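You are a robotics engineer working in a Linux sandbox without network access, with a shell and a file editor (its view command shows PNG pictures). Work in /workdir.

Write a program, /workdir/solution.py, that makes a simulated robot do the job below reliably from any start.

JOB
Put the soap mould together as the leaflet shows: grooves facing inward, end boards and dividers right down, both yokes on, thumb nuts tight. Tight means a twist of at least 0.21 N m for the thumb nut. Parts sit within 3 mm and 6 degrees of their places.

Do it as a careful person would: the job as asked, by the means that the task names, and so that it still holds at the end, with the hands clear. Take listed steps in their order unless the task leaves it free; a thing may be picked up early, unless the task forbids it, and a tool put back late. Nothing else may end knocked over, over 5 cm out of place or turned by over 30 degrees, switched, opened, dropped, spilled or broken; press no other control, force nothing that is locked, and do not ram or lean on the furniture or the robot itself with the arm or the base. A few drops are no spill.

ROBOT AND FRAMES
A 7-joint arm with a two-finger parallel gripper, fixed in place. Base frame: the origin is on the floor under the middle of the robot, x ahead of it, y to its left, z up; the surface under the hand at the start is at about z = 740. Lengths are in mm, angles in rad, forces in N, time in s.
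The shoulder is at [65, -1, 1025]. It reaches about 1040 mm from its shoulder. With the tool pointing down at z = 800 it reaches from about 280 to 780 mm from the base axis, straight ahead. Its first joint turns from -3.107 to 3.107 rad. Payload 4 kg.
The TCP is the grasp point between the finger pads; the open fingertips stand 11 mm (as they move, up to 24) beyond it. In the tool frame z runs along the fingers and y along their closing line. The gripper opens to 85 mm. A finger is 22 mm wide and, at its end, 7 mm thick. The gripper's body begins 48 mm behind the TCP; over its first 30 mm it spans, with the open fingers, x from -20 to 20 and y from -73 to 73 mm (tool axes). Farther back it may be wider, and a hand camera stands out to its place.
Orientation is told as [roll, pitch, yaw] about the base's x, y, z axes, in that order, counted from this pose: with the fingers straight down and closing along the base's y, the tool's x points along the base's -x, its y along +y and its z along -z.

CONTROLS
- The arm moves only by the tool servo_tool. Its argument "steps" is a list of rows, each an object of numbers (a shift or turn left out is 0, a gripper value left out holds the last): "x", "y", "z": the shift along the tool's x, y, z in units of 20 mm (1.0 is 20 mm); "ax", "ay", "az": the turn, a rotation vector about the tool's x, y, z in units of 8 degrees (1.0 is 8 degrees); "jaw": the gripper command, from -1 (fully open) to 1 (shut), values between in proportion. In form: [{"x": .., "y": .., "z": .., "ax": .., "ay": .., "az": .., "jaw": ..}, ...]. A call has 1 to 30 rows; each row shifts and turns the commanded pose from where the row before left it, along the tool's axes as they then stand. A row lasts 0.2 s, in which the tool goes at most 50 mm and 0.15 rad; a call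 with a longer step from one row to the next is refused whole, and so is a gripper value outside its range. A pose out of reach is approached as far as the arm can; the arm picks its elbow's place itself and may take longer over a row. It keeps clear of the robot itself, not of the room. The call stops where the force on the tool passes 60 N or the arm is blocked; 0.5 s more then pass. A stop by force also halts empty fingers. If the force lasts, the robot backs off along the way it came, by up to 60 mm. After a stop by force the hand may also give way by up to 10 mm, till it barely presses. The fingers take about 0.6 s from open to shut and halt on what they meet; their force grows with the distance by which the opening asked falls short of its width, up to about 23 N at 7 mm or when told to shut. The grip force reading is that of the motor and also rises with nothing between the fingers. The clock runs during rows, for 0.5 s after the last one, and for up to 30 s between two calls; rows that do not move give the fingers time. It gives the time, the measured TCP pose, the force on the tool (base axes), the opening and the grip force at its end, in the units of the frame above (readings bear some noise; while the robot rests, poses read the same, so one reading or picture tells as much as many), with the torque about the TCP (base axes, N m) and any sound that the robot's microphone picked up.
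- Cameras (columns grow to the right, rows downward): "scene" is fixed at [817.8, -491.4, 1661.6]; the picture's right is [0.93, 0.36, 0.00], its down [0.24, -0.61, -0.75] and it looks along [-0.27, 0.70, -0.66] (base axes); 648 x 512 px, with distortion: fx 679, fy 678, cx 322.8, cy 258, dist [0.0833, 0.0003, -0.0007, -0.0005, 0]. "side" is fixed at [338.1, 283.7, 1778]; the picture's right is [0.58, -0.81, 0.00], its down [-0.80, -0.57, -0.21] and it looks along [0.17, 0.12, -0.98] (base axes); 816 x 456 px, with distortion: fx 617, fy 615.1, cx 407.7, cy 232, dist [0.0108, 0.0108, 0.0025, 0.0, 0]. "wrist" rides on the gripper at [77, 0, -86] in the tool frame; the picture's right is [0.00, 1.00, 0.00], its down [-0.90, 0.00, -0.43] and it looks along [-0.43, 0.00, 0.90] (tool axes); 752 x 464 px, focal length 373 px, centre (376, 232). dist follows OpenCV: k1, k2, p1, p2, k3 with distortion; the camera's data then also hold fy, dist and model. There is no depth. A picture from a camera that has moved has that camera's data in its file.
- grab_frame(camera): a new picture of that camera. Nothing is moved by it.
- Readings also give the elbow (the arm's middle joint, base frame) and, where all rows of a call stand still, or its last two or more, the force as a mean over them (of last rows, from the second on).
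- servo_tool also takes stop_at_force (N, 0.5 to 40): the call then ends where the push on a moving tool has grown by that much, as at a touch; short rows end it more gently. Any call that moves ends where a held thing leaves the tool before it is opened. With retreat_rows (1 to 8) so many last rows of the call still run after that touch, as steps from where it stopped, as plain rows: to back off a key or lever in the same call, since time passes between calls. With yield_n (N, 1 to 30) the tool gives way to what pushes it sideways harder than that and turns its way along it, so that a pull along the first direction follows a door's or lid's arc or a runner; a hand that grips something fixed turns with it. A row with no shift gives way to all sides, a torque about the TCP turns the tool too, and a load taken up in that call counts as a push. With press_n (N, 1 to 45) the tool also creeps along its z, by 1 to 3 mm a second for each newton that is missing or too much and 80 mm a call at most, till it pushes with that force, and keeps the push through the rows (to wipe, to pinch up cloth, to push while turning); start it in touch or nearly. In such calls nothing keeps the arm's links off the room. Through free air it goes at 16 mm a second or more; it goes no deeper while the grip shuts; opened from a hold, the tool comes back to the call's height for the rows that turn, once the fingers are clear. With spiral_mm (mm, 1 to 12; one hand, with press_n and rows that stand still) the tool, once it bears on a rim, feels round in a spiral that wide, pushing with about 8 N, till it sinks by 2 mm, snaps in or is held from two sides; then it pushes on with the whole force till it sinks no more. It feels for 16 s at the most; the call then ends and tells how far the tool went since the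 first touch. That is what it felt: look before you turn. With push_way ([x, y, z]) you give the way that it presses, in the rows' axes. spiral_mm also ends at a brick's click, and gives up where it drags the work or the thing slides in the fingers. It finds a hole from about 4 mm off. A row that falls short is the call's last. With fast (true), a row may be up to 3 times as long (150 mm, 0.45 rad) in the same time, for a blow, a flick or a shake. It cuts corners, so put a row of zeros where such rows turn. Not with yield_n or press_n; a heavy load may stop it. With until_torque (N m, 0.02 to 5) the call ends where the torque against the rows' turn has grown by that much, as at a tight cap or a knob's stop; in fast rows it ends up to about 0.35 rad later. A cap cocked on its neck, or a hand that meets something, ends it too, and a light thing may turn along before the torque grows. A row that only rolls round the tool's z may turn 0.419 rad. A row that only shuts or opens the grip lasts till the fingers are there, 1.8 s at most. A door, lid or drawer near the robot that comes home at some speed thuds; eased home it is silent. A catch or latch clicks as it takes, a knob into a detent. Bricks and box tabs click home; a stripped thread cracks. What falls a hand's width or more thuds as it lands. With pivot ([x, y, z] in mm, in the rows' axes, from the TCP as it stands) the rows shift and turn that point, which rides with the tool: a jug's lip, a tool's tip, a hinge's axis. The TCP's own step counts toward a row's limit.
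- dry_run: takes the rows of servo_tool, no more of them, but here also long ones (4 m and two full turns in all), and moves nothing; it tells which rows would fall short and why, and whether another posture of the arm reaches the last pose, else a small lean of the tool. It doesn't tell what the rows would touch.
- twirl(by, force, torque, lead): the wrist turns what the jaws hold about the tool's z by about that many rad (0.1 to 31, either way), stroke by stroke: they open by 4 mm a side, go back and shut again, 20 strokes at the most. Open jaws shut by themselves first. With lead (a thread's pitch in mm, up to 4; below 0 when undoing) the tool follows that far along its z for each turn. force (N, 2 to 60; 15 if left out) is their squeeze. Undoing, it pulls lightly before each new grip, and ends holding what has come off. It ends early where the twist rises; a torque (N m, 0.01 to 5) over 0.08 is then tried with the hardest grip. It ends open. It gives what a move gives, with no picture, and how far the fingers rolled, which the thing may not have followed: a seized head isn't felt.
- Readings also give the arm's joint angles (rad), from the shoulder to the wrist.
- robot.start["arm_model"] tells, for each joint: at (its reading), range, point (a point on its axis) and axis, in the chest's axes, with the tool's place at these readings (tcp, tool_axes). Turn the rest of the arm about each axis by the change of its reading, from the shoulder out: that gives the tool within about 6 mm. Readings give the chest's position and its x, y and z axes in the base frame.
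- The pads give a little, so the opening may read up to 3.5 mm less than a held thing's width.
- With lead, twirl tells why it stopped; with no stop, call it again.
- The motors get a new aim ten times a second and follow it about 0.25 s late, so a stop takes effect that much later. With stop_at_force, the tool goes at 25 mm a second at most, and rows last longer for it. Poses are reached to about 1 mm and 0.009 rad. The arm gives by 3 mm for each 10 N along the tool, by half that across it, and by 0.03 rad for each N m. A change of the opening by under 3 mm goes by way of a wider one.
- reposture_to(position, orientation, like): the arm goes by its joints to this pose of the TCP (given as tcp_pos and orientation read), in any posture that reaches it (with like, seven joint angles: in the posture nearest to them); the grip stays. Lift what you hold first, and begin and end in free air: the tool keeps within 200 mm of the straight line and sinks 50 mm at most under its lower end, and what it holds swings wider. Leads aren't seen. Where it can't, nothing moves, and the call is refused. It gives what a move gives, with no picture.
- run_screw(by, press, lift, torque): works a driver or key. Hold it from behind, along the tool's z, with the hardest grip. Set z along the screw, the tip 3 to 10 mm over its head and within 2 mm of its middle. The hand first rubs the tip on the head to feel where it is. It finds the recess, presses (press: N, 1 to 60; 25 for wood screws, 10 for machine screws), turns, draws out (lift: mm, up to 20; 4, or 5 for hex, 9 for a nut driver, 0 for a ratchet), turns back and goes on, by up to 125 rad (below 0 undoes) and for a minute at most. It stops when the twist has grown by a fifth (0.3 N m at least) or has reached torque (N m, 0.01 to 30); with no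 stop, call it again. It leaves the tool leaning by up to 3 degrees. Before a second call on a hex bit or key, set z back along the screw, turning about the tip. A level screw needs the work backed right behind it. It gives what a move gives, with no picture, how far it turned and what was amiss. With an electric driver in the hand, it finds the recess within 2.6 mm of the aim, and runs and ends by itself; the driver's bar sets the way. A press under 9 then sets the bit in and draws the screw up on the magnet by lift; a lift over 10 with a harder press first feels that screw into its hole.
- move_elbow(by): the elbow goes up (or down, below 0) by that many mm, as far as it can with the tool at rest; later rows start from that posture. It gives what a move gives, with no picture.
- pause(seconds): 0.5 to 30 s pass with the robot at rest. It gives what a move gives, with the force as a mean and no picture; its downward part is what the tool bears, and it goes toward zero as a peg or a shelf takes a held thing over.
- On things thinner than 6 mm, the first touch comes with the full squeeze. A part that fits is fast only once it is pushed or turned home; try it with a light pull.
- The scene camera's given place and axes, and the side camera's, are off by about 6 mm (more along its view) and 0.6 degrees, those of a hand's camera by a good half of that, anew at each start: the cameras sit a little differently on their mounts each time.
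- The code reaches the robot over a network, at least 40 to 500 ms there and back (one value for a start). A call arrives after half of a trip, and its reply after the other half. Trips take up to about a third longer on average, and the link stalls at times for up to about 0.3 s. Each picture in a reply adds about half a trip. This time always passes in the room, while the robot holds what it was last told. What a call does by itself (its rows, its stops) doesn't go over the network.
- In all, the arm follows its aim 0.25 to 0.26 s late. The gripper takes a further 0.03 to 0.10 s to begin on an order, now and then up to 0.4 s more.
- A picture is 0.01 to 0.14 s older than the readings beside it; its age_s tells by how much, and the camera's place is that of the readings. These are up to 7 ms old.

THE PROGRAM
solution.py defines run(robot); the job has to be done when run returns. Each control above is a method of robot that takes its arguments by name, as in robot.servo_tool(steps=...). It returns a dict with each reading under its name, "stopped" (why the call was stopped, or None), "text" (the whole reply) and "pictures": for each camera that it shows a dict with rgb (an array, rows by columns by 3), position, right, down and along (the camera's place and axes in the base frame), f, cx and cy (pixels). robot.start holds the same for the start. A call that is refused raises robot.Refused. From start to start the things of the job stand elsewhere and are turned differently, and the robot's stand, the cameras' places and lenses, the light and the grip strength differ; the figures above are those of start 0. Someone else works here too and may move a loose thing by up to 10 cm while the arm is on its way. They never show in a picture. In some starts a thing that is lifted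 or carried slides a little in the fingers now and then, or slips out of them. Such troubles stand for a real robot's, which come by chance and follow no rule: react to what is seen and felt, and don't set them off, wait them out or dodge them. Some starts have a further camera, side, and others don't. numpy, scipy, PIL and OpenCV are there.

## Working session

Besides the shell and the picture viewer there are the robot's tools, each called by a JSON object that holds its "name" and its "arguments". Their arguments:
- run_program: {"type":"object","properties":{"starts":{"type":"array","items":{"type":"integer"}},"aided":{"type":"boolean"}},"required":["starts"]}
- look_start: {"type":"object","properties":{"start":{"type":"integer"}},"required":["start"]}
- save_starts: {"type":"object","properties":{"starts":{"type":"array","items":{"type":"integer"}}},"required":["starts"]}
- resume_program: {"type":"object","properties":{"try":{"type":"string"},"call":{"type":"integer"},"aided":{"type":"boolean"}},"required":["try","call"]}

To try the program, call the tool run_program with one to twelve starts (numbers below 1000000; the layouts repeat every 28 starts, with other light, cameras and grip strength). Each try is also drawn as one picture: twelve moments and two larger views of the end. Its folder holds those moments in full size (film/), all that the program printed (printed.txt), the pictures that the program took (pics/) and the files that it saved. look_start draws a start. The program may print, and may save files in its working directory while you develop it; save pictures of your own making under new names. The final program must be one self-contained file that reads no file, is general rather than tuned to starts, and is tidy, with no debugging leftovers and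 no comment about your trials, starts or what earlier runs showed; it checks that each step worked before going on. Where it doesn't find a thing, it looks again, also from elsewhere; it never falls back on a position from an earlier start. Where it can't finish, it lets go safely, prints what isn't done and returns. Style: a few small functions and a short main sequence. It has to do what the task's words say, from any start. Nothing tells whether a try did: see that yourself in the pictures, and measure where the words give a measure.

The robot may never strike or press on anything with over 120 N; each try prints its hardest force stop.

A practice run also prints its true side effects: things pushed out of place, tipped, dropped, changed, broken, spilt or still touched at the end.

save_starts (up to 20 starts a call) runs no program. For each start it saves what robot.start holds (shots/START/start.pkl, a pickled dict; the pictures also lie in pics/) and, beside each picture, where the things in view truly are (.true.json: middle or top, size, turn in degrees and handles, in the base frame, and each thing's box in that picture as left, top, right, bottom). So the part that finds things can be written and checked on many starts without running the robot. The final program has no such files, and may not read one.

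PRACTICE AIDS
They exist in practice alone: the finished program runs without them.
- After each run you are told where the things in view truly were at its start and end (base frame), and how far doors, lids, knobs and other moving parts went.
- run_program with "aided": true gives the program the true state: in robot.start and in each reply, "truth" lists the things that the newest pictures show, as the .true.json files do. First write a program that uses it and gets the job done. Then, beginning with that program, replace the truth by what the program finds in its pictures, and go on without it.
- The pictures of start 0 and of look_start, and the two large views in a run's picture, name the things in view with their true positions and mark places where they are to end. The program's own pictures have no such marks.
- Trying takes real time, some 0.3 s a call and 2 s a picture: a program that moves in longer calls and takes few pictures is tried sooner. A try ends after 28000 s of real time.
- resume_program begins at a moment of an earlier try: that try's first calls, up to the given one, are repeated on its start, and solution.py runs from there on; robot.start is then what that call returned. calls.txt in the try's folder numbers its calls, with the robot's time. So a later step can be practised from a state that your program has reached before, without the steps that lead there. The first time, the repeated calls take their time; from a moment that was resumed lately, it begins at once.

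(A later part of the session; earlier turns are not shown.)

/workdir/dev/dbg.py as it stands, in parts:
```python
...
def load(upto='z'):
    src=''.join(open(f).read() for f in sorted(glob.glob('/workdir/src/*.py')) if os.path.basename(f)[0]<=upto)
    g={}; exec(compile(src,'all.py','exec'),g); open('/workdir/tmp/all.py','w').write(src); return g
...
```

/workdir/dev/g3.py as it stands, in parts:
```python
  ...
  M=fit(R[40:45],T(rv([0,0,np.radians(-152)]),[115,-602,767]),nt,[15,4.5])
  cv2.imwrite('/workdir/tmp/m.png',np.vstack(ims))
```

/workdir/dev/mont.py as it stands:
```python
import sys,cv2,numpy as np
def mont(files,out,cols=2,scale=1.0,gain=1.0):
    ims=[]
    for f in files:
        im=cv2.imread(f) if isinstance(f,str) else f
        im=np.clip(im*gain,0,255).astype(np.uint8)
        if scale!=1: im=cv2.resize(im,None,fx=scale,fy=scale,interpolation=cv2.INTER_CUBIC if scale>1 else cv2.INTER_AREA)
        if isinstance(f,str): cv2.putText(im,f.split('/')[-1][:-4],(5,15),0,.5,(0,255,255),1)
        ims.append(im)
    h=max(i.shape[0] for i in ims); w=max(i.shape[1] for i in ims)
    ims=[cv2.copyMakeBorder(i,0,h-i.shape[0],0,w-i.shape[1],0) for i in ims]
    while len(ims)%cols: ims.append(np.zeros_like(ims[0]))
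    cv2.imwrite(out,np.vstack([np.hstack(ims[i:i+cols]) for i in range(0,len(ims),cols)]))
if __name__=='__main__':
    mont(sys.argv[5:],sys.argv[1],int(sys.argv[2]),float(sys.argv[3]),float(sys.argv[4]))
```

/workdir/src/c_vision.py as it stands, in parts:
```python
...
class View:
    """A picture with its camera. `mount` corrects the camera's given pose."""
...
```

{"name": "run_program", "arguments": {"starts": [1,3,7,8,9,11,12,17,20,23,24,27], "aided": true}}

```text
start 1: the program ran to its end; ended at 50 s after 24 calls; force stops 0; side effects: none; picture: runs/006_start1/film.png
truly, at the start (base frame, mm): grooved side middle [657.0, 349.0, 771.0], turned -87.0 degrees; end board middle [658.0, -177.0, 771.0], turned -90.0 degrees; divider middle [658.0, -277.0, 771.0], turned -90.0 degrees; clamp yoke middle [518.0, 476.0, 755.0], turned -37.0 degrees; grooved side middle [712.0, 352.0, 771.0], turned 93.0 degrees; end board middle [713.0, -177.0, 771.0], turned -90.0 degrees; divider middle [713.0, -277.0, 771.0], turned -90.0 degrees; clamp yoke middle [605.0, 251.0, 757.0], turned -59.0 degrees; thumb nut middle [540.0, -108.0, 747.0], turned 162.0 degrees; thumb nut middle [542.0, -284.0, 754.0], turned -96.0 degrees; dividers board middle [658.0, -227.0, 746.0], turned -90.0 degrees
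truly, at the end (base frame, mm): grooved side middle [657.0, 349.0, 771.0], turned -87.0 degrees; end board middle [658.0, -177.0, 771.0], turned -90.0 degrees; divider middle [658.0, -277.0, 771.0], turned -90.0 degrees; clamp yoke middle [518.0, 476.0, 755.0], turned -37.0 degrees; grooved side middle [712.0, 352.0, 771.0], turned 93.0 degrees; end board middle [713.0, -177.0, 771.0], turned -90.0 degrees; divider middle [713.0, -277.0, 771.0], turned -90.0 degrees; clamp yoke middle [605.0, 251.0, 757.0], turned -59.0 degrees; thumb nut middle [540.0, -108.0, 747.0], turned 162.0 degrees; thumb nut middle [542.0, -284.0, 754.0], turned -96.0 degrees; dividers board middle [658.0, -227.0, 746.0], turned -90.0 degrees; mould base middle [643.0, 38.0, 791.0], turned -90.0 degrees; shipping carton back wall middle [678.0, -405.0, 534.0], turned to 178.0 degrees (shut 90.0, open 0.0); mould leaflet middle [954.0, 55.0, 873.0], turned -94.0 degrees; shipping carton back bottom flap middle [571.0, -405.0, 534.0], turned to 0.0 degrees (shut 90.0, open 0.0); shipping carton back top flap middle [784.0, -405.0, 534.0], turned to 0.0 degrees (shut 90.0, open 0.0)
truly, parts that move: shipping carton back wall turns from 90 (shut) to 0 (open) degrees: 178 at the start, 178 to 178 on the way, 178 at the end; shipping carton back top flap turns from 90 (shut) to 0 (open) degrees: 0 at the start, 0 to 0 on the way, 0 at the end; shipping carton back bottom flap turns from 90 (shut) to 0 (open) degrees: 0 at the start, 0 to 0 on the way, 0 at the end
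[-0.08, 0.456, -0.284, 1.51, 0.222, 0.906, -0.272] [242.0, -20.9, 1403.2] [ 0.76  0.95 -0.84] 6.5
[0.131, 0.782, 0.117, 1.131, -0.086, 1.236, -1.59] [352.3, 33.4, 1321.2] [ 0.5   0.28 -0.47] 11.0
[-0.038, 0.808, -0.26, 1.105, 0.201, 1.251, -0.213] [362.2, -18.5, 1319.1] [-0.73  0.15  0.23] 15.1
[-0.187, 0.869, -0.625, 1.107, 0.482, 1.302, 1.182] [370.9, -66.6, 1300.3] [ 1.2   0.02 -0.07] 19.2
[0.585, 0.604, -0.19, 1.267, 0.396, 1.051, -0.894] [261.1, 128.1, 1370.7] [1.92 1.05 0.18] 23.6
[0.365, 0.908, -0.489, 0.768, 0.351, 1.435, 0.304] [372.1, 113.0, 1287.1] [1.42 0.38 0.88] 27.4
[0.134, 1.093, -0.677, 0.775, 0.342, 1.253, 1.03] [430.2, 42.5, 1223.5] [0.33 1.13 0.71] 30.2
[0.476, 1.169, -0.251, 0.393, 0.23, 1.588, -0.576] [407.3, 171.1, 1191.9] [1.08 0.18 0.38] 34.8
[-0.771, 0.461, -0.435, 1.543, 0.075, 0.855, 0.361] [188.7, -131.9, 1405.0] [-2.28  1.75  1.68] 39.0
[-0.37, 0.712, -0.063, 1.145, 0.108, 1.213, -0.714] [314.8, -101.6, 1342.0] [-0.76  0.54 -0.52] 42.7
[-0.073, 0.922, 0.195, 0.991, 0.15, 1.185, -1.436] [393.8, -30.0, 1276.3] [-0.97  0.57 -0.19] 45.6
[-0.456, 0.986, -0.291, 0.81, 0.248, 1.372, 0.236] [371.6, -157.2, 1258.7] [-0.53  0.5   0.08] 50.1

start 3: the program ran to its end; ended at 48 s after 24 calls; force stops 0; side effects: none; picture: runs/006_start3/film.png
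truly, at the start (base frame, mm): grooved side middle [700.0, -171.0, 771.0], turned -136.0 degrees; end board middle [340.0, -520.0, 771.0], turned -135.0 degrees; divider middle [269.0, -590.0, 771.0], turned -135.0 degrees; clamp yoke middle [726.0, -32.0, 753.0], turned 177.0 degrees; grooved side middle [738.0, -211.0, 771.0], turned 44.0 degrees; end board middle [379.0, -559.0, 771.0], turned -135.0 degrees; divider middle [308.0, -629.0, 771.0], turned -135.0 degrees; clamp yoke middle [588.0, -154.0, 760.0], turned -125.0 degrees; thumb nut middle [301.0, -426.0, 759.0], turned -3.0 degrees; thumb nut middle [223.0, -520.0, 759.0], turned -144.0 degrees; mould base middle [482.0, -357.0, 791.0], turned -135.0 degrees; dividers board middle [305.0, -555.0, 746.0], turned -135.0 degrees; mould leaflet middle [697.0, -579.0, 873.0], turned -134.0 degrees
truly, at the end (base frame, mm): grooved side middle [700.0, -171.0, 771.0], turned -136.0 degrees; end board middle [340.0, -520.0, 771.0], turned -135.0 degrees; divider middle [269.0, -590.0, 771.0], turned -135.0 degrees; clamp yoke middle [726.0, -32.0, 753.0], turned 177.0 degrees; grooved side middle [738.0, -211.0, 771.0], turned 44.0 degrees; end board middle [379.0, -559.0, 771.0], turned -135.0 degrees; divider middle [308.0, -629.0, 771.0], turned -135.0 degrees; clamp yoke middle [588.0, -154.0, 760.0], turned -125.0 degrees; thumb nut middle [301.0, -426.0, 759.0], turned -3.0 degrees; thumb nut middle [223.0, -520.0, 759.0], turned -144.0 degrees; dividers board middle [305.0, -555.0, 746.0], turned -135.0 degrees; mould base middle [482.0, -357.0, 791.0], turned -135.0 degrees; mould leaflet middle [697.0, -579.0, 873.0], turned -134.0 degrees
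[-1.025, 0.417, -0.48, 1.604, 0.307, 0.887, -0.339] [139.4, -146.6, 1410.1] [-0.16 -0.22 -0.74] 5.2
[-0.745, 0.717, -0.052, 1.262, 0.037, 1.164, -1.669] [258.0, -190.8, 1339.6] [ 1.49  0.05 -0.47] 9.6
[-0.932, 0.777, -0.447, 1.223, 0.326, 1.216, -0.302] [231.4, -239.6, 1328.6] [ 1.37  0.05 -0.17] 13.6
[-1.091, 0.857, -0.82, 1.248, 0.616, 1.279, 1.068] [199.1, -282.4, 1305.7] [ 0.97  0.23 -0.27] 17.5
[-0.298, 0.564, -0.389, 1.374, 0.531, 1.042, -1.021] [271.6, -69.3, 1379.0] [ 1.08  0.41 -0.22] 21.9
[-0.513, 0.866, -0.695, 0.939, 0.49, 1.381, 0.18] [329.6, -162.3, 1299.9] [ 0.24 -0.24  0.88] 25.5
[-0.77, 1.077, -0.874, 0.944, 0.513, 1.203, 0.932] [320.0, -260.8, 1229.9] [2.06 0.22 0.41] 28.3
[-0.394, 1.082, -0.45, 0.635, 0.396, 1.475, -0.658] [400.9, -149.8, 1225.4] [ 1.29 -0.19  0.28] 32.6
[-1.754, 0.466, -0.658, 1.609, 0.192, 0.838, 0.304] [18.8, -182.5, 1402.0] [ 0.33  0.76 -2.02] 36.8
[-1.279, 0.667, -0.243, 1.255, 0.232, 1.166, -0.78] [127.7, -248.5, 1357.4] [ 0.15  0.66 -0.92] 40.3
[-0.916, 0.841, 0.04, 1.157, 0.295, 1.121, -1.539] [247.2, -251.1, 1304.7] [-0.22  1.14 -0.69] 43.1
[-1.347, 0.92, -0.485, 1.014, 0.4, 1.288, 0.136] [128.3, -326.8, 1283.9] [-0.51  1.21 -0.12] 47.5

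start 7: the program ran to its end; ended at 49 s after 24 calls; force stops 0; side effects: none; picture: runs/006_start7/film.png
truly, at the start (base frame, mm): grooved side middle [627.0, -229.0, 771.0], turned -137.0 degrees; end board middle [269.0, -590.0, 771.0], turned -135.0 degrees; divider middle [199.0, -661.0, 771.0], turned -135.0 degrees; clamp yoke middle [548.0, -87.0, 748.0], turned 23.0 degrees; grooved side middle [664.0, -269.0, 771.0], turned 43.0 degrees; end board middle [308.0, -629.0, 771.0], turned -135.0 degrees; divider middle [238.0, -700.0, 771.0], turned -135.0 degrees; clamp yoke middle [481.0, -293.0, 751.0], turned 128.0 degrees; thumb nut middle [191.0, -553.0, 759.0], turned 46.0 degrees; thumb nut middle [148.0, -642.0, 759.0], turned 137.0 degrees; dividers board middle [234.0, -626.0, 746.0], turned -135.0 degrees; mould base middle [411.0, -428.0, 791.0], turned -135.0 degrees
truly, at the end (base frame, mm): grooved side middle [627.0, -229.0, 771.0], turned -137.0 degrees; end board middle [269.0, -590.0, 771.0], turned -135.0 degrees; divider middle [199.0, -661.0, 771.0], turned -135.0 degrees; clamp yoke middle [548.0, -87.0, 748.0], turned 23.0 degrees; grooved side middle [664.0, -269.0, 771.0], turned 43.0 degrees; end board middle [308.0, -629.0, 771.0], turned -135.0 degrees; divider middle [238.0, -700.0, 771.0], turned -135.0 degrees; clamp yoke middle [481.0, -293.0, 751.0], turned 128.0 degrees; thumb nut middle [191.0, -553.0, 759.0], turned 46.0 degrees; thumb nut middle [148.0, -642.0, 759.0], turned 137.0 degrees; dividers board middle [234.0, -626.0, 746.0], turned -135.0 degrees; mould base middle [411.0, -428.0, 791.0], turned -135.0 degrees; mould leaflet middle [665.0, -624.0, 873.0], turned -137.0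 degrees
[-1.04, 0.368, -0.176, 1.628, 0.044, 0.85, 0.073] [134.1, -134.3, 1416.0] [-0.76 -0.67  0.26] 5.3
[-0.763, 0.702, 0.234, 1.297, -0.164, 1.157, -1.347] [252.6, -191.1, 1345.7] [0.39 0.6  0.43] 9.8
[-0.965, 0.717, -0.161, 1.267, 0.117, 1.162, 0.009] [212.9, -231.4, 1340.0] [-0.73 -0.2   0.03] 13.9
[-1.152, 0.768, -0.546, 1.276, 0.4, 1.203, 1.372] [172.2, -269.1, 1328.2] [0.57 0.38 0.73] 18.0
[-0.309, 0.393, -0.119, 1.607, 0.307, 0.867, -0.745] [209.7, -53.3, 1413.1] [0.48 0.26 0.88] 22.5
[-0.62, 0.693, -0.454, 1.189, 0.253, 1.229, 0.414] [273.0, -160.3, 1352.2] [ 0.54 -0.49  0.08] 26.2
[-0.897, 0.939, -0.66, 1.136, 0.264, 1.1, 1.164] [266.3, -268.4, 1273.0] [ 0.66 -0.28 -0.29] 29.0
[-0.456, 0.89, -0.14, 0.984, 0.113, 1.276, -0.454] [349.5, -145.2, 1290.9] [ 0.29 -0.49  1.78] 33.5
[-1.648, 0.511, -0.25, 1.428, -0.11, 0.946, 0.712] [37.4, -202.2, 1395.2] [-1.67 -0.39  1.88] 37.8
[-1.246, 0.738, 0.126, 1.093, -0.04, 1.229, -0.438] [145.1, -270.7, 1333.8] [-1.25  0.81 -0.22] 41.5
[-0.935, 0.911, 0.379, 1.04, -0.019, 1.119, -1.19] [254.2, -270.3, 1281.9] [-0.92 -1.06  1.21] 44.3
[-1.318, 0.997, -0.084, 0.757, 0.077, 1.391, 0.468] [143.9, -346.1, 1255.6] [-1.41  0.71  0.38] 48.8

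start 8: the program ran to its end; ended at 48 s after 24 calls; force stops 0; side effects: none; picture: runs/006_start8/film.png
truly, at the start (base frame, mm): grooved side middle [661.0, -203.0, 771.0], turned -137.0 degrees; end board middle [302.0, -550.0, 771.0], turned -136.0 degrees; divider middle [230.0, -619.0, 771.0], turned -136.0 degrees; clamp yoke middle [588.0, -64.0, 748.0], turned 30.0 degrees; grooved side middle [699.0, -243.0, 771.0], turned 43.0 degrees; end board middle [340.0, -589.0, 771.0], turned -136.0 degrees; divider middle [268.0, -659.0, 771.0], turned -136.0 degrees; clamp yoke middle [495.0, -161.0, 748.0], turned 42.0 degrees; thumb nut middle [253.0, -447.0, 754.0], turned -145.0 degrees; thumb nut middle [115.0, -537.0, 747.0], turned 46.0 degrees; sides board middle [661.0, -203.0, 746.0], turned -137.0 degrees; mould base middle [446.0, -392.0, 791.0], turned -135.0 degrees
truly, at the end (base frame, mm): grooved side middle [661.0, -203.0, 771.0], turned -137.0 degrees; end board middle [302.0, -550.0, 771.0], turned -136.0 degrees; divider middle [230.0, -619.0, 771.0], turned -136.0 degrees; clamp yoke middle [588.0, -64.0, 748.0], turned 30.0 degrees; grooved side middle [699.0, -243.0, 771.0], turned 43.0 degrees; end board middle [340.0, -589.0, 771.0], turned -136.0 degrees; divider middle [268.0, -659.0, 771.0], turned -136.0 degrees; clamp yoke middle [495.0, -161.0, 748.0], turned 42.0 degrees; thumb nut middle [253.0, -447.0, 754.0], turned -145.0 degrees; thumb nut middle [115.0, -537.0, 747.0], turned 46.0 degrees; dividers board middle [266.0, -584.0, 746.0], turned -136.0 degrees; mould base middle [446.0, -392.0, 791.0], turned -135.0 degrees; mould leaflet middle [621.0, -655.0, 873.0], turned -141.0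 degrees
[-0.649, 0.354, 0.213, 1.646, -0.12, 0.853, 0.113] [173.7, -92.1, 1419.7] [ 0.34 -0.14  0.66] 5.2
[-0.504, 0.733, 0.564, 1.318, -0.398, 1.197, -1.26] [306.1, -142.7, 1334.6] [0.29 0.03 0.43] 9.6
[-0.703, 0.703, 0.178, 1.286, -0.127, 1.161, 0.105] [266.2, -182.1, 1341.7] [-0.23 -0.28  0.73] 13.6
[-0.902, 0.705, -0.209, 1.299, 0.148, 1.147, 1.463] [225.5, -216.9, 1347.6] [0.27 0.1  0.43] 17.7
[0.023, 0.447, 0.246, 1.529, 0.119, 0.888, -0.665] [244.6, -0.8, 1401.7] [ 0.28 -0.31  0.48] 22.1
[-0.368, 0.703, -0.108, 1.1, 0.023, 1.255, 0.497] [311.9, -104.2, 1348.8] [ 0.94 -0.57  0.28] 25.7
[-0.691, 0.908, -0.346, 1.068, -0.017, 1.105, 1.271] [308.7, -214.1, 1284.6] [ 1.06 -0.08  1.01] 28.5
[-0.283, 0.949, 0.161, 0.852, -0.134, 1.349, -0.379] [388.7, -102.1, 1269.4] [ 0.79 -0.59  1.28] 32.9
[-1.316, 0.424, 0.141, 1.555, -0.34, 0.911, 0.82] [96.2, -170.0, 1407.8] [-0.17  1.33  0.78] 37.1
[-1.004, 0.702, 0.45, 1.208, -0.258, 1.203, -0.36] [200.9, -235.2, 1343.6] [-0.15  1.04  1.18] 40.7
[-0.703, 0.909, 0.681, 1.168, -0.264, 1.091, -1.11] [308.6, -221.5, 1281.3] [-0.92  0.69  0.41] 43.5
[-1.161, 0.901, 0.161, 0.956, -0.131, 1.29, 0.506] [186.6, -302.0, 1286.4] [-0.61  0.56  1.08] 48.0

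start 9: the program ran to its end; ended at 47 s after 24 calls; force stops 0; side effects: none; picture: runs/006_start9/film.png
truly, at the start (base frame, mm): grooved side middle [560.0, -302.0, 771.0], turned -133.0 degrees; end board middle [201.0, -647.0, 771.0], turned -138.0 degrees; divider middle [126.0, -713.0, 771.0], turned -138.0 degrees; clamp yoke middle [572.0, -138.0, 752.0], turned 161.0 degrees; grooved side middle [600.0, -340.0, 771.0], turned 47.0 degrees; end board middle [237.0, -688.0, 771.0], turned -138.0 degrees; divider middle [163.0, -754.0, 771.0], turned -138.0 degrees; clamp yoke middle [488.0, -306.0, 760.0], turned -113.0 degrees; thumb nut middle [190.0, -600.0, 759.0], turned -174.0 degrees; thumb nut middle [52.0, -664.0, 759.0], turned -172.0 degrees; sides board middle [560.0, -302.0, 746.0], turned -133.0 degrees; mould base middle [340.0, -499.0, 791.0], turned -135.0 degrees
truly, at the end (base frame, mm): grooved side middle [560.0, -302.0, 771.0], turned -133.0 degrees; end board middle [201.0, -647.0, 771.0], turned -138.0 degrees; divider middle [126.0, -713.0, 771.0], turned -138.0 degrees; clamp yoke middle [572.0, -138.0, 752.0], turned 161.0 degrees; grooved side middle [600.0, -340.0, 771.0], turned 47.0 degrees; end board middle [237.0, -688.0, 771.0], turned -138.0 degrees; divider middle [163.0, -754.0, 771.0], turned -138.0 degrees; clamp yoke middle [488.0, -306.0, 760.0], turned -113.0 degrees; thumb nut middle [190.0, -600.0, 759.0], turned -174.0 degrees; thumb nut middle [52.0, -664.0, 759.0], turned -172.0 degrees; dividers board middle [163.0, -680.0, 746.0], turned -138.0 degrees; mould base middle [340.0, -499.0, 791.0], turned -135.0 degrees; mould leaflet middle [548.0, -739.0, 873.0], turned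 -134.0 degrees
[-1.189, 0.405, -0.112, 1.566, -0.056, 0.89, 0.333] [115.7, -155.6, 1414.7] [1.46 0.58 0.76] 5.2
[-0.883, 0.74, 0.333, 1.239, -0.241, 1.197, -1.133] [236.3, -225.9, 1334.0] [-0.68  0.55 -0.47] 9.5
[-1.07, 0.742, -0.056, 1.211, 0.044, 1.189, 0.23] [189.8, -251.2, 1336.2] [-0.3   0.95  0.13] 13.4
[-1.267, 0.777, -0.452, 1.225, 0.332, 1.213, 1.6] [143.0, -282.2, 1329.4] [-1.1   0.83 -0.87] 17.3
[-0.482, 0.291, -0.084, 1.758, 0.216, 0.775, -0.511] [166.4, -58.1, 1426.4] [0.41 1.41 0.88] 21.6
[-0.78, 0.604, -0.398, 1.328, 0.169, 1.169, 0.606] [222.7, -168.2, 1373.9] [0.27 0.16 0.98] 25.1
[-1.04, 0.909, -0.593, 1.162, 0.18, 1.127, 1.365] [218.8, -289.3, 1287.0] [0.56 0.52 1.01] 27.8
[-0.581, 0.82, -0.066, 1.126, 0.054, 1.199, -0.271] [315.2, -171.7, 1313.4] [-0.01  0.01 -0.62] 32.1
[-1.705, 0.644, -0.161, 1.183, -0.169, 1.084, 0.859] [21.0, -248.6, 1360.8] [-1.15  1.56  1.48] 36.2
[-1.361, 0.874, 0.215, 0.829, -0.138, 1.356, -0.271] [124.2, -316.5, 1293.6] [-0.72  1.76 -0.32] 39.7
[-1.065, 0.972, 0.447, 0.923, -0.119, 1.145, -1.014] [225.6, -304.8, 1259.3] [-0.17  0.84  0.81] 42.4
[-1.405, 1.152, 0.04, 0.41, -0.035, 1.58, 0.632] [117.6, -379.7, 1194.3] [-0.66  1.51  0.48] 46.7

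start 11: the program ran to its end; ended at 54 s after 24 calls; force stops 0; side effects: none; picture: runs/006_start11/film.png
truly, at the start (base frame, mm): grooved side middle [626.0, -233.0, 771.0], turned -135.0 degrees; end board middle [269.0, -590.0, 771.0], turned -135.0 degrees; divider middle [199.0, -661.0, 771.0], turned -135.0 degrees; clamp yoke middle [633.0, -117.0, 757.0], turned 173.0 degrees; grooved side middle [665.0, -272.0, 771.0], turned 45.0 degrees; end board middle [308.0, -629.0, 771.0], turned -135.0 degrees; divider middle [238.0, -700.0, 771.0], turned -135.0 degrees; clamp yoke middle [437.0, -206.0, 748.0], turned 17.0 degrees; thumb nut middle [185.0, -520.0, 753.0], turned 29.0 degrees; thumb nut middle [162.0, -581.0, 759.0], turned 70.0 degrees; mould base middle [411.0, -428.0, 791.0], turned -135.0 degrees; dividers board middle [234.0, -626.0, 746.0], turned -135.0 degrees
truly, at the end (base frame, mm): grooved side middle [626.0, -233.0, 771.0], turned -135.0 degrees; end board middle [269.0, -590.0, 771.0], turned -135.0 degrees; divider middle [199.0, -661.0, 771.0], turned -135.0 degrees; clamp yoke middle [633.0, -117.0, 757.0], turned 173.0 degrees; grooved side middle [665.0, -272.0, 771.0], turned 45.0 degrees; end board middle [308.0, -629.0, 771.0], turned -135.0 degrees; divider middle [238.0, -700.0, 771.0], turned -135.0 degrees; clamp yoke middle [437.0, -206.0, 748.0], turned 17.0 degrees; thumb nut middle [185.0, -520.0, 753.0], turned 29.0 degrees; thumb nut middle [162.0, -581.0, 759.0], turned 70.0 degrees; dividers board middle [234.0, -626.0, 746.0], turned -135.0 degrees; mould base middle [411.0, -428.0, 791.0], turned -135.0 degrees; mould leaflet middle [633.0, -644.0, 873.0], turned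 -138.0 degrees; shipping carton back wall middle [123.0, -765.0, 534.0], turned to 178.0 degrees (shut 90.0, open 0.0); shipping carton back bottom flap middle [47.0, -690.0, 534.0], turned to 0.0 degrees (shut 90.0, open 0.0); shipping carton back top flap middle [198.0, -841.0, 534.0], turned to 0.0 degrees (shut 90.0, open 0.0)
truly, parts that move: shipping carton back wall turns from 90 (shut) to 0 (open) degrees: 178 at the start, 178 to 178 on the way, 178 at the end; shipping carton back top flap turns from 90 (shut) to 0 (open) degrees: 0 at the start, 0 to 0 on the way, 0 at the end; shipping carton back bottom flap turns from 90 (shut) to 0 (open) degrees: 0 at the start, 0 to 0 on the way, 0 at the end
[-1.276, 0.419, -0.525, 1.609, 0.257, 0.88, -0.103] [103.6, -162.3, 1407.6] [-0.26 -0.52  0.06] 5.3
[-0.923, 0.705, -0.058, 1.283, 0.038, 1.152, -1.492] [220.6, -219.9, 1346.5] [-0.41  0.45 -0.07] 10.2
[-1.11, 0.763, -0.45, 1.25, 0.332, 1.201, -0.14] [182.4, -262.3, 1330.6] [-0.13  0.15  0.03] 14.7
[-1.279, 0.853, -0.834, 1.269, 0.621, 1.276, 1.232] [141.7, -301.8, 1304.9] [-0.93  0.43 -0.07] 19.3
[-0.517, 0.431, -0.424, 1.593, 0.487, 0.918, -0.892] [209.2, -93.0, 1406.9] [1.08 0.31 0.38] 24.2
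[-0.744, 0.756, -0.731, 1.18, 0.456, 1.276, 0.281] [264.5, -199.6, 1333.0] [ 0.44 -0.44  0.98] 28.3
[-0.993, 1.025, -0.932, 1.131, 0.527, 1.155, 1.011] [248.3, -299.4, 1248.7] [-0.24  0.32  0.91] 31.7
[-0.571, 0.927, -0.419, 0.97, 0.342, 1.306, -0.571] [339.7, -186.2, 1282.2] [-0.11  0.01  1.48] 36.6
[-1.859, 0.571, -0.614, 1.429, 0.157, 0.932, 0.51] [-12.2, -211.4, 1380.9] [-1.17  1.36 -0.32] 41.2
[-1.4, 0.754, -0.19, 1.075, 0.188, 1.243, -0.579] [102.8, -282.9, 1334.4] [-1.45  0.86  0.28] 45.2
[-1.07, 0.892, 0.058, 1.047, 0.269, 1.122, -1.358] [211.5, -291.4, 1290.1] [-0.52  1.04 -0.09] 48.4
[-1.421, 1.028, -0.405, 0.747, 0.344, 1.417, 0.36] [108.0, -356.9, 1243.2] [-1.61  0.61  0.38] 53.2

start 12: the program ran to its end; ended at 57 s after 24 calls; force stops 0; side effects: none; picture: runs/006_start12/film.png
truly, at the start (base frame, mm): grooved side middle [761.0, -168.0, 771.0], turned -136.0 degrees; end board middle [366.0, -524.0, 771.0], turned -137.0 degrees; divider middle [293.0, -593.0, 771.0], turned -137.0 degrees; clamp yoke middle [752.0, -17.0, 752.0], turned 12.0 degrees; grooved side middle [799.0, -208.0, 771.0], turned 44.0 degrees; end board middle [404.0, -564.0, 771.0], turned -137.0 degrees; divider middle [331.0, -633.0, 771.0], turned -137.0 degrees; clamp yoke middle [576.0, -156.0, 748.0], turned -145.0 degrees; thumb nut middle [284.0, -438.0, 747.0], turned 105.0 degrees; thumb nut middle [232.0, -553.0, 759.0], turned 115.0 degrees; dividers board middle [329.0, -559.0, 746.0], turned -137.0 degrees; mould base middle [517.0, -392.0, 791.0], turned -135.0 degrees
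truly, at the end (base frame, mm): grooved side middle [761.0, -168.0, 771.0], turned -136.0 degrees; end board middle [366.0, -524.0, 771.0], turned -137.0 degrees; divider middle [293.0, -593.0, 771.0], turned -137.0 degrees; clamp yoke middle [752.0, -17.0, 752.0], turned 12.0 degrees; grooved side middle [799.0, -208.0, 771.0], turned 44.0 degrees; end board middle [404.0, -564.0, 771.0], turned -137.0 degrees; divider middle [331.0, -633.0, 771.0], turned -137.0 degrees; clamp yoke middle [576.0, -156.0, 748.0], turned -145.0 degrees; thumb nut middle [284.0, -438.0, 747.0], turned 105.0 degrees; thumb nut middle [232.0, -553.0, 759.0], turned 115.0 degrees; dividers board middle [329.0, -559.0, 746.0], turned -137.0 degrees; mould base middle [517.0, -392.0, 791.0], turned -135.0 degrees; mould leaflet middle [742.0, -614.0, 873.0], turned -136.0 degrees
[-0.976, 0.501, -0.531, 1.489, 0.391, 0.946, -0.438] [167.4, -170.5, 1395.3] [-1.51 -0.52 -0.14] 5.4
[-0.721, 0.796, -0.108, 1.107, 0.084, 1.244, -1.737] [282.1, -201.7, 1316.2] [-0.26  0.55  0.43] 10.6
[-0.876, 0.857, -0.48, 1.072, 0.374, 1.29, -0.346] [259.2, -246.2, 1301.5] [ 0.02 -1.15 -0.37] 15.4
[-1.0, 0.935, -0.831, 1.084, 0.653, 1.365, 1.056] [234.9, -284.7, 1278.5] [ 0.62  0.23 -0.27] 20.1
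[-0.281, 0.665, -0.414, 1.196, 0.559, 1.127, -0.998] [307.2, -75.6, 1358.4] [-0.17 -0.59  1.98] 25.3
[-0.412, 0.977, -0.66, 0.672, 0.511, 1.503, 0.234] [373.2, -144.7, 1263.8] [-0.21  0.06  1.08] 29.7
[-0.6, 1.201, -0.846, 0.569, 0.525, 1.375, 0.993] [377.0, -229.7, 1182.8] [ 0.26 -0.58  1.21] 33.3
[-0.332, 1.189, -0.513, 0.391, 0.473, 1.604, -0.644] [426.2, -133.6, 1184.8] [-0.21 -0.05  1.18] 38.5
[-1.709, 0.525, -0.759, 1.552, 0.33, 0.867, 0.122] [24.1, -201.4, 1391.8] [ 1.18 -1.64  1.08] 43.5
[-1.251, 0.721, -0.344, 1.169, 0.316, 1.222, -0.89] [142.5, -264.3, 1342.8] [-0.1   1.16  0.88] 47.9
[-0.949, 0.887, -0.094, 1.058, 0.403, 1.199, -1.618] [244.2, -270.2, 1290.9] [-0.82  0.54  1.61] 51.4
[-1.328, 0.969, -0.557, 0.937, 0.466, 1.339, 0.091] [139.1, -335.7, 1267.8] [-1.11  0.91 -0.42] 56.7

start 17: the program ran to its end; ended at 52 s after 24 calls; force stops 0; side effects: none; picture: runs/006_start17/film.png
truly, at the start (base frame, mm): grooved side middle [666.0, -272.0, 771.0], turned -128.0 degrees; end board middle [305.0, -626.0, 771.0], turned -135.0 degrees; divider middle [234.0, -697.0, 771.0], turned -135.0 degrees; clamp yoke middle [679.0, -139.0, 755.0], turned -176.0 degrees; grooved side middle [710.0, -306.0, 771.0], turned 52.0 degrees; end board middle [344.0, -665.0, 771.0], turned -135.0 degrees; divider middle [273.0, -735.0, 771.0], turned -135.0 degrees; clamp yoke middle [548.0, -292.0, 757.0], turned 22.0 degrees; thumb nut middle [221.0, -571.0, 759.0], turned -150.0 degrees; thumb nut middle [112.0, -622.0, 747.0], turned -155.0 degrees; dividers board middle [269.0, -661.0, 746.0], turned -135.0 degrees; mould base middle [446.0, -463.0, 791.0], turned -135.0 degrees
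truly, at the end (base frame, mm): grooved side middle [666.0, -272.0, 771.0], turned -128.0 degrees; end board middle [305.0, -626.0, 771.0], turned -135.0 degrees; divider middle [234.0, -697.0, 771.0], turned -135.0 degrees; clamp yoke middle [679.0, -139.0, 755.0], turned -176.0 degrees; grooved side middle [710.0, -306.0, 771.0], turned 52.0 degrees; end board middle [344.0, -665.0, 771.0], turned -135.0 degrees; divider middle [273.0, -735.0, 771.0], turned -135.0 degrees; clamp yoke middle [548.0, -292.0, 757.0], turned 22.0 degrees; thumb nut middle [221.0, -571.0, 759.0], turned -150.0 degrees; thumb nut middle [112.0, -622.0, 747.0], turned -155.0 degrees; dividers board middle [269.0, -661.0, 746.0], turned -135.0 degrees; mould base middle [446.0, -463.0, 791.0], turned -135.0 degrees; mould leaflet middle [678.0, -674.0, 873.0], turned -136.0 degrees
[-1.197, 0.531, -0.496, 1.428, 0.298, 0.951, -0.131] [132.1, -196.9, 1389.4] [0.04 0.41 0.86] 5.3
[-0.902, 0.834, -0.054, 1.026, 0.045, 1.279, -1.504] [251.2, -251.9, 1308.6] [ 0.19  0.18 -0.27] 10.1
[-1.031, 0.878, -0.391, 0.995, 0.312, 1.318, -0.091] [222.1, -280.1, 1294.3] [0.17 0.07 0.43] 14.4
[-1.159, 0.942, -0.745, 1.009, 0.593, 1.377, 1.319] [189.5, -314.4, 1275.5] [0.07 0.25 0.33] 18.7
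[-0.492, 0.518, -0.34, 1.433, 0.438, 0.955, -0.771] [242.0, -102.5, 1389.8] [ 0.28 -0.36  1.58] 23.4
[-0.672, 0.855, -0.639, 0.934, 0.431, 1.375, 0.387] [302.7, -201.0, 1300.9] [ 0.04 -0.82  0.68] 27.3
[-0.874, 1.121, -0.836, 0.805, 0.461, 1.304, 1.143] [295.9, -293.7, 1212.0] [-0.04 -0.98 -0.99] 30.4
[-0.529, 1.089, -0.401, 0.604, 0.356, 1.487, -0.482] [379.2, -193.7, 1221.3] [ 0.39 -0.69  0.88] 35.1
[-1.744, 0.665, -0.606, 1.262, 0.23, 1.002, 0.419] [11.7, -251.6, 1358.4] [-1.47  0.48  0.98] 39.6
[-1.347, 0.885, -0.225, 0.82, 0.229, 1.368, -0.611] [128.5, -318.3, 1293.1] [-0.95  0.59  0.18] 43.6
[-1.068, 1.04, 0.026, 0.724, 0.271, 1.302, -1.34] [229.7, -320.8, 1236.8] [-1.12  0.19 -0.29] 46.8
[-1.307, 1.176, -0.311, 0.386, 0.284, 1.595, 0.405] [155.2, -373.6, 1187.9] [-0.14  0.86 -0.22] 51.5

start 20: the program ran to its end; ended at 49 s after 24 calls; force stops 0; side effects: none; picture: runs/006_start20/film.png
truly, at the start (base frame, mm): grooved side middle [637.0, -225.0, 771.0], turned -132.0 degrees; end board middle [269.0, -590.0, 771.0], turned -135.0 degrees; divider middle [199.0, -661.0, 771.0], turned -135.0 degrees; clamp yoke middle [588.0, -131.0, 755.0], turned 121.0 degrees; grooved side middle [678.0, -261.0, 771.0], turned 48.0 degrees; end board middle [308.0, -629.0, 771.0], turned -135.0 degrees; divider middle [238.0, -700.0, 771.0], turned -135.0 degrees; clamp yoke middle [496.0, -241.0, 755.0], turned 140.0 degrees; thumb nut middle [150.0, -503.0, 747.0], turned -38.0 degrees; thumb nut middle [160.0, -632.0, 759.0], turned 49.0 degrees
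truly, at the end (base frame, mm): grooved side middle [637.0, -225.0, 771.0], turned -132.0 degrees; end board middle [269.0, -590.0, 771.0], turned -135.0 degrees; divider middle [199.0, -661.0, 771.0], turned -135.0 degrees; clamp yoke middle [588.0, -131.0, 755.0], turned 121.0 degrees; grooved side middle [678.0, -261.0, 771.0], turned 48.0 degrees; end board middle [308.0, -629.0, 771.0], turned -135.0 degrees; divider middle [238.0, -700.0, 771.0], turned -135.0 degrees; clamp yoke middle [496.0, -241.0, 755.0], turned 140.0 degrees; thumb nut middle [150.0, -503.0, 747.0], turned -38.0 degrees; thumb nut middle [160.0, -632.0, 759.0], turned 49.0 degrees; dividers board middle [234.0, -626.0, 746.0], turned -135.0 degrees; mould base middle [411.0, -428.0, 791.0], turned -135.0 degrees; mould leaflet middle [608.0, -668.0, 873.0], turned -138.0 degrees
[-1.265, 0.417, -0.538, 1.611, 0.269, 0.878, -0.127] [102.3, -160.5, 1408.3] [0.44 0.53 0.96] 5.2
[-0.93, 0.709, -0.091, 1.276, 0.063, 1.159, -1.52] [220.2, -223.7, 1347.6] [-0.91 -0.1   0.53] 9.8
[-1.117, 0.77, -0.483, 1.251, 0.353, 1.203, -0.161] [183.7, -264.8, 1331.8] [-0.43  0.4  -0.27] 13.9
[-1.264, 0.857, -0.834, 1.258, 0.621, 1.283, 1.225] [150.7, -301.1, 1304.9] [ 0.27 -0.92  0.13] 18.0
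[-0.524, 0.443, -0.452, 1.58, 0.499, 0.93, -0.906] [213.2, -92.3, 1407.0] [0.18 0.26 0.58] 22.4
[-0.735, 0.773, -0.752, 1.157, 0.476, 1.295, 0.262] [272.0, -200.9, 1327.9] [ 0.24 -0.19  0.98] 26.0
[-0.967, 1.044, -0.948, 1.101, 0.546, 1.171, 0.993] [258.7, -300.7, 1239.8] [-0.24 -1.48  0.11] 28.9
[-0.55, 0.946, -0.435, 0.935, 0.358, 1.323, -0.595] [343.5, -181.8, 1273.8] [-0.51 -0.39  1.28] 33.4
[-1.874, 0.574, -0.663, 1.44, 0.197, 0.934, 0.466] [-14.4, -213.6, 1379.4] [-1.47  1.51  0.58] 37.6
[-1.41, 0.747, -0.236, 1.098, 0.222, 1.23, -0.613] [101.5, -279.8, 1335.7] [-1.35  0.91  0.28] 41.3
[-1.077, 0.892, 0.044, 1.042, 0.278, 1.129, -1.361] [210.5, -289.2, 1288.3] [-0.42  0.84  0.71] 44.1
[-1.428, 1.03, -0.443, 0.75, 0.384, 1.419, 0.339] [104.8, -357.4, 1242.8] [-0.51  1.21  0.38] 48.5

start 23: the program ran to its end; ended at 56 s after 24 calls; force stops 0; side effects: none; picture: runs/006_start23/film.png
truly, at the start (base frame, mm): grooved side middle [591.0, -269.0, 771.0], turned -135.0 degrees; end board middle [234.0, -626.0, 771.0], turned -135.0 degrees; divider middle [163.0, -697.0, 771.0], turned -135.0 degrees; clamp yoke middle [630.0, -139.0, 755.0], turned 18.0 degrees; grooved side middle [630.0, -308.0, 771.0], turned 45.0 degrees; end board middle [273.0, -665.0, 771.0], turned -135.0 degrees; divider middle [202.0, -735.0, 771.0], turned -135.0 degrees; clamp yoke middle [460.0, -228.0, 751.0], turned -138.0 degrees; thumb nut middle [184.0, -475.0, 747.0], turned 45.0 degrees; thumb nut middle [77.0, -658.0, 759.0], turned -12.0 degrees; sides board middle [591.0, -269.0, 746.0], turned -135.0 degrees
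truly, at the end (base frame, mm): grooved side middle [591.0, -269.0, 771.0], turned -135.0 degrees; end board middle [234.0, -626.0, 771.0], turned -135.0 degrees; divider middle [163.0, -697.0, 771.0], turned -135.0 degrees; clamp yoke middle [630.0, -139.0, 755.0], turned 18.0 degrees; grooved side middle [630.0, -308.0, 771.0], turned 45.0 degrees; end board middle [273.0, -665.0, 771.0], turned -135.0 degrees; divider middle [202.0, -735.0, 771.0], turned -135.0 degrees; clamp yoke middle [460.0, -228.0, 751.0], turned -138.0 degrees; thumb nut middle [184.0, -475.0, 747.0], turned 45.0 degrees; thumb nut middle [77.0, -658.0, 759.0], turned -12.0 degrees; dividers board middle [199.0, -661.0, 746.0], turned -135.0 degrees; mould base middle [375.0, -463.0, 791.0], turned -135.0 degrees; mould leaflet middle [627.0, -651.0, 873.0], turned -136.0 degrees
[-0.883, 0.382, 0.201, 1.602, -0.199, 0.881, 0.382] [156.4, -123.4, 1412.7] [-0.71 -0.54  0.66] 5.4
[-0.682, 0.764, 0.581, 1.264, -0.415, 1.23, -1.087] [283.4, -190.1, 1328.6] [0.04 0.63 0.03] 10.5
[-0.867, 0.733, 0.197, 1.236, -0.141, 1.185, 0.284] [236.3, -219.6, 1336.3] [ 0.02 -0.08 -0.27] 15.2
[-1.063, 0.73, -0.187, 1.25, 0.134, 1.175, 1.653] [194.5, -247.3, 1338.6] [-0.48  0.5   0.43] 19.9
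[-0.169, 0.337, 0.215, 1.696, 0.101, 0.794, -0.482] [197.7, -31.3, 1421.2] [ 1.43 -0.01  0.78] 24.9
[-0.538, 0.611, -0.105, 1.271, -0.002, 1.183, 0.667] [263.2, -128.5, 1371.4] [ 0.09 -0.87  0.88] 29.3
[-0.86, 0.857, -0.34, 1.175, -0.051, 1.093, 1.44] [260.2, -245.2, 1301.7] [-0.84  0.02  0.61] 32.8
[-0.393, 0.846, 0.194, 1.073, -0.157, 1.237, -0.211] [349.3, -124.7, 1302.2] [ 0.19 -0.09  0.08] 37.8
[-1.484, 0.572, 0.14, 1.309, -0.379, 1.051, 0.96] [75.4, -227.0, 1378.2] [-1.42  1.53 -0.52] 42.6
[-1.182, 0.836, 0.483, 0.955, -0.333, 1.323, -0.216] [173.8, -293.3, 1306.0] [-1.3   0.84  0.08] 46.9
[-0.902, 0.998, 0.698, 0.969, -0.337, 1.162, -0.956] [276.8, -285.9, 1250.3] [-0.92  0.89  0.01] 50.3
[-1.293, 1.094, 0.251, 0.548, -0.22, 1.515, 0.634] [155.9, -361.5, 1216.7] [-1.21  0.66 -0.12] 55.3

start 24: the program ran to its end; ended at 52 s after 24 calls; force stops 0; side effects: none; picture: runs/006_start24/film.png
truly, at the start (base frame, mm): grooved side middle [733.0, -198.0, 771.0], turned -135.0 degrees; end board middle [375.0, -555.0, 771.0], turned -135.0 degrees; divider middle [305.0, -626.0, 771.0], turned -135.0 degrees; clamp yoke middle [721.0, -38.0, 751.0], turned -161.0 degrees; grooved side middle [771.0, -237.0, 771.0], turned 45.0 degrees; end board middle [414.0, -594.0, 771.0], turned -135.0 degrees; divider middle [344.0, -665.0, 771.0], turned -135.0 degrees; clamp yoke middle [584.0, -140.0, 748.0], turned -95.0 degrees; thumb nut middle [347.0, -474.0, 759.0], turned 52.0 degrees; thumb nut middle [191.0, -542.0, 747.0], turned 134.0 degrees; mould base middle [517.0, -392.0, 791.0], turned -135.0 degrees; sides board middle [733.0, -198.0, 746.0], turned -135.0 degrees
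truly, at the end (base frame, mm): grooved side middle [733.0, -198.0, 771.0], turned -135.0 degrees; end board middle [375.0, -555.0, 771.0], turned -135.0 degrees; divider middle [305.0, -626.0, 771.0], turned -135.0 degrees; clamp yoke middle [721.0, -38.0, 751.0], turned -161.0 degrees; grooved side middle [771.0, -237.0, 771.0], turned 45.0 degrees; end board middle [414.0, -594.0, 771.0], turned -135.0 degrees; divider middle [344.0, -665.0, 771.0], turned -135.0 degrees; clamp yoke middle [584.0, -140.0, 748.0], turned -95.0 degrees; thumb nut middle [347.0, -474.0, 759.0], turned 52.0 degrees; thumb nut middle [191.0, -542.0, 747.0], turned 134.0 degrees; dividers board middle [340.0, -590.0, 746.0], turned -135.0 degrees; mould base middle [517.0, -392.0, 791.0], turned -135.0 degrees; mould leaflet middle [765.0, -582.0, 873.0], turned -131.0 degrees
[-0.576, 0.473, 0.178, 1.463, -0.08, 0.911, -0.023] [220.6, -113.1, 1401.0] [ 1.79  0.18 -1.04] 5.3
[-0.494, 0.853, 0.515, 1.058, -0.396, 1.319, -1.401] [338.4, -157.4, 1296.7] [ 0.64  0.35 -0.07] 10.1
[-0.639, 0.834, 0.166, 1.028, -0.126, 1.285, -0.003] [306.3, -192.7, 1305.0] [-0.08  0.05 -0.17] 14.3
[-0.787, 0.836, -0.188, 1.033, 0.148, 1.285, 1.396] [275.9, -225.8, 1309.7] [-0.48 -0.07  0.73] 18.6
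[0.028, 0.614, 0.279, 1.248, 0.044, 1.005, -0.628] [302.6, -1.3, 1367.0] [-0.07 -0.99  0.08] 23.3
[-0.298, 0.908, -0.059, 0.695, -0.002, 1.452, 0.473] [372.3, -105.1, 1285.9] [-0.61  0.06 -0.12] 27.2
[-0.559, 1.073, -0.272, 0.686, -0.044, 1.297, 1.232] [370.6, -198.8, 1227.6] [-0.64 -0.48 -0.19] 30.3
[-0.278, 1.157, 0.119, 0.396, -0.105, 1.588, -0.468] [427.7, -110.2, 1193.8] [ 1.34 -0.77  1.48] 35.0
[-1.215, 0.463, 0.066, 1.492, -0.243, 0.89, 0.607] [120.7, -178.4, 1398.0] [0.58 0.96 1.08] 39.5
[-0.946, 0.768, 0.374, 1.066, -0.211, 1.269, -0.524] [225.3, -244.1, 1324.0] [ 0.6   1.36 -0.12] 43.4
[-0.705, 1.002, 0.593, 0.904, -0.211, 1.253, -1.262] [327.3, -237.3, 1248.8] [-0.82  2.24  1.61] 46.5
[-1.084, 1.009, 0.129, 0.721, -0.113, 1.417, 0.384] [221.9, -317.9, 1245.6] [-0.91  0.21  1.48] 51.2

start 27: the program ran to its end; ended at 49 s after 24 calls; force stops 0; side effects: none; picture: runs/006_start27/film.png
truly, at the start (base frame, mm): grooved side middle [614.0, -241.0, 771.0], turned -136.0 degrees; end board middle [269.0, -590.0, 771.0], turned -135.0 degrees; divider middle [199.0, -661.0, 771.0], turned -135.0 degrees; clamp yoke middle [636.0, -53.0, 748.0], turned 179.0 degrees; grooved side middle [653.0, -280.0, 771.0], turned 44.0 degrees; end board middle [308.0, -629.0, 771.0], turned -135.0 degrees; divider middle [238.0, -700.0, 771.0], turned -135.0 degrees; clamp yoke middle [495.0, -187.0, 755.0], turned 150.0 degrees; thumb nut middle [246.0, -533.0, 759.0], turned 135.0 degrees; thumb nut middle [117.0, -585.0, 750.0], turned -163.0 degrees; sides board middle [614.0, -241.0, 746.0], turned -136.0 degrees; mould base middle [411.0, -428.0, 791.0], turned -135.0 degrees
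truly, at the end (base frame, mm): grooved side middle [614.0, -241.0, 771.0], turned -136.0 degrees; end board middle [269.0, -590.0, 771.0], turned -135.0 degrees; divider middle [199.0, -661.0, 771.0], turned -135.0 degrees; clamp yoke middle [636.0, -53.0, 748.0], turned 179.0 degrees; grooved side middle [653.0, -280.0, 771.0], turned 44.0 degrees; end board middle [308.0, -629.0, 771.0], turned -135.0 degrees; divider middle [238.0, -700.0, 771.0], turned -135.0 degrees; clamp yoke middle [495.0, -187.0, 755.0], turned 150.0 degrees; thumb nut middle [246.0, -533.0, 759.0], turned 135.0 degrees; thumb nut middle [117.0, -585.0, 750.0], turned -163.0 degrees; dividers board middle [234.0, -626.0, 746.0], turned -135.0 degrees; mould base middle [411.0, -428.0, 791.0], turned -135.0 degrees; mould leaflet middle [637.0, -641.0, 873.0], turned -138.0 degrees
[-0.787, 0.365, 0.195, 1.628, -0.159, 0.867, 0.26] [161.3, -111.8, 1417.8] [ 0.84 -0.52  0.76] 5.2
[-0.606, 0.745, 0.567, 1.295, -0.4, 1.213, -1.166] [292.8, -170.3, 1331.8] [0.49 0.35 0.03] 9.8
[-0.801, 0.714, 0.18, 1.269, -0.129, 1.171, 0.202] [248.2, -202.8, 1340.7] [-0.43  0.35 -0.07] 13.8
[-0.998, 0.716, -0.206, 1.278, 0.148, 1.161, 1.567] [204.0, -234.8, 1340.8] [ 0.27 -0.17  0.03] 17.9
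[-0.086, 0.379, 0.218, 1.632, 0.115, 0.831, -0.572] [217.1, -17.7, 1416.9] [1.48 0.11 0.38] 22.3
[-0.468, 0.644, -0.119, 1.211, 0.012, 1.206, 0.586] [277.6, -120.9, 1363.6] [ 0.04 -0.04  0.08] 25.9
[-0.806, 0.864, -0.356, 1.164, -0.031, 1.08, 1.374] [274.6, -233.6, 1300.0] [-0.74 -0.78  0.61] 28.8
[-0.346, 0.866, 0.178, 1.033, -0.145, 1.255, -0.278] [358.3, -116.5, 1297.5] [ 0.19 -0.59  0.28] 33.2
[-1.414, 0.501, 0.141, 1.433, -0.365, 0.979, 0.908] [85.1, -198.9, 1394.1] [-0.47  1.36 -0.72] 37.4
[-1.108, 0.771, 0.461, 1.079, -0.297, 1.267, -0.274] [184.7, -265.7, 1326.0] [-0.45  1.16  0.18] 41.1
[-0.805, 0.956, 0.689, 1.063, -0.3, 1.131, -1.037] [295.6, -256.2, 1263.3] [-0.32  1.04 -0.29] 44.0
[-1.227, 0.993, 0.197, 0.764, -0.169, 1.398, 0.578] [175.4, -333.8, 1253.6] [-0.81  1.41 -0.52] 48.4
```

```bash
cd /workdir; cat >> dev/dbg.py <<'E'
def loadlog(path): return pickle.load(open(path if path.endswith('pkl') else f'/workdir/runs/{path}/log.pkl','rb'))
def views_of(log,mount=np.eye(4)):
    out=[]; op=85
    for name,k,r in log:
        op=r.get('gripper_width',op)
        if name=='grab_frame' and k['camera']=='wrist': out.append(View(r['pictures']['wrist'],mount,op))
    return out
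def truths(log):
    seen={}
    for name,k,r in log:
        for t in r.get('truth',[]): seen[(t['name'],tuple(t['centre']))]=t
    return list(seen.values())
E
cat > dev/t2.py <<'E'
from dbg import *
ims=[]
for s in (3,7,17,27):
    V=views_of(loadlog(f'006_start{s}')); print([round(float(v.grain),2) for v in V])
    v=V[4]; ims.append(v.rgb[...,::-1].astype(np.uint8))
    L=np.log(v.rgb+12)
    g=lambda s:[cv2.Sobel(cv2.GaussianBlur(L,(0,0),s),cv2.CV_32F,*d,scale=1/8) for d in((1,0),(0,1))]
    a,b=g(0.3),g(3)
    m=np.sqrt((a[0]**2+a[1]**2).sum(2))-1.5*np.sqrt((b[0]**2+b[1]**2).sum(2))
    ims.append(np.repeat(np.clip(m*255/0.1,0,255).astype(np.uint8)[...,None],3,2))
mont(ims,'/workdir/tmp/m.png',2,0.9)
E
cd dev; python3 t2.py
```

```text
[0.6, 0.63, 0.6, 0.63, 0.6, 0.61, 0.6, 0.6, 0.6, 0.6, 0.6, 0.6]
[0.6, 0.61, 0.6, 0.6, 0.6, 0.6, 0.6, 0.6, 0.6, 0.6, 0.6, 0.6]
[0.6, 0.61, 0.6, 0.6, 0.6, 0.6, 0.6, 0.6, 0.6, 0.6, 0.6, 0.6]
[0.6, 0.6, 0.6, 0.6, 0.6, 0.6, 0.6, 0.6, 0.6, 0.6, 0.6, 0.6]
```

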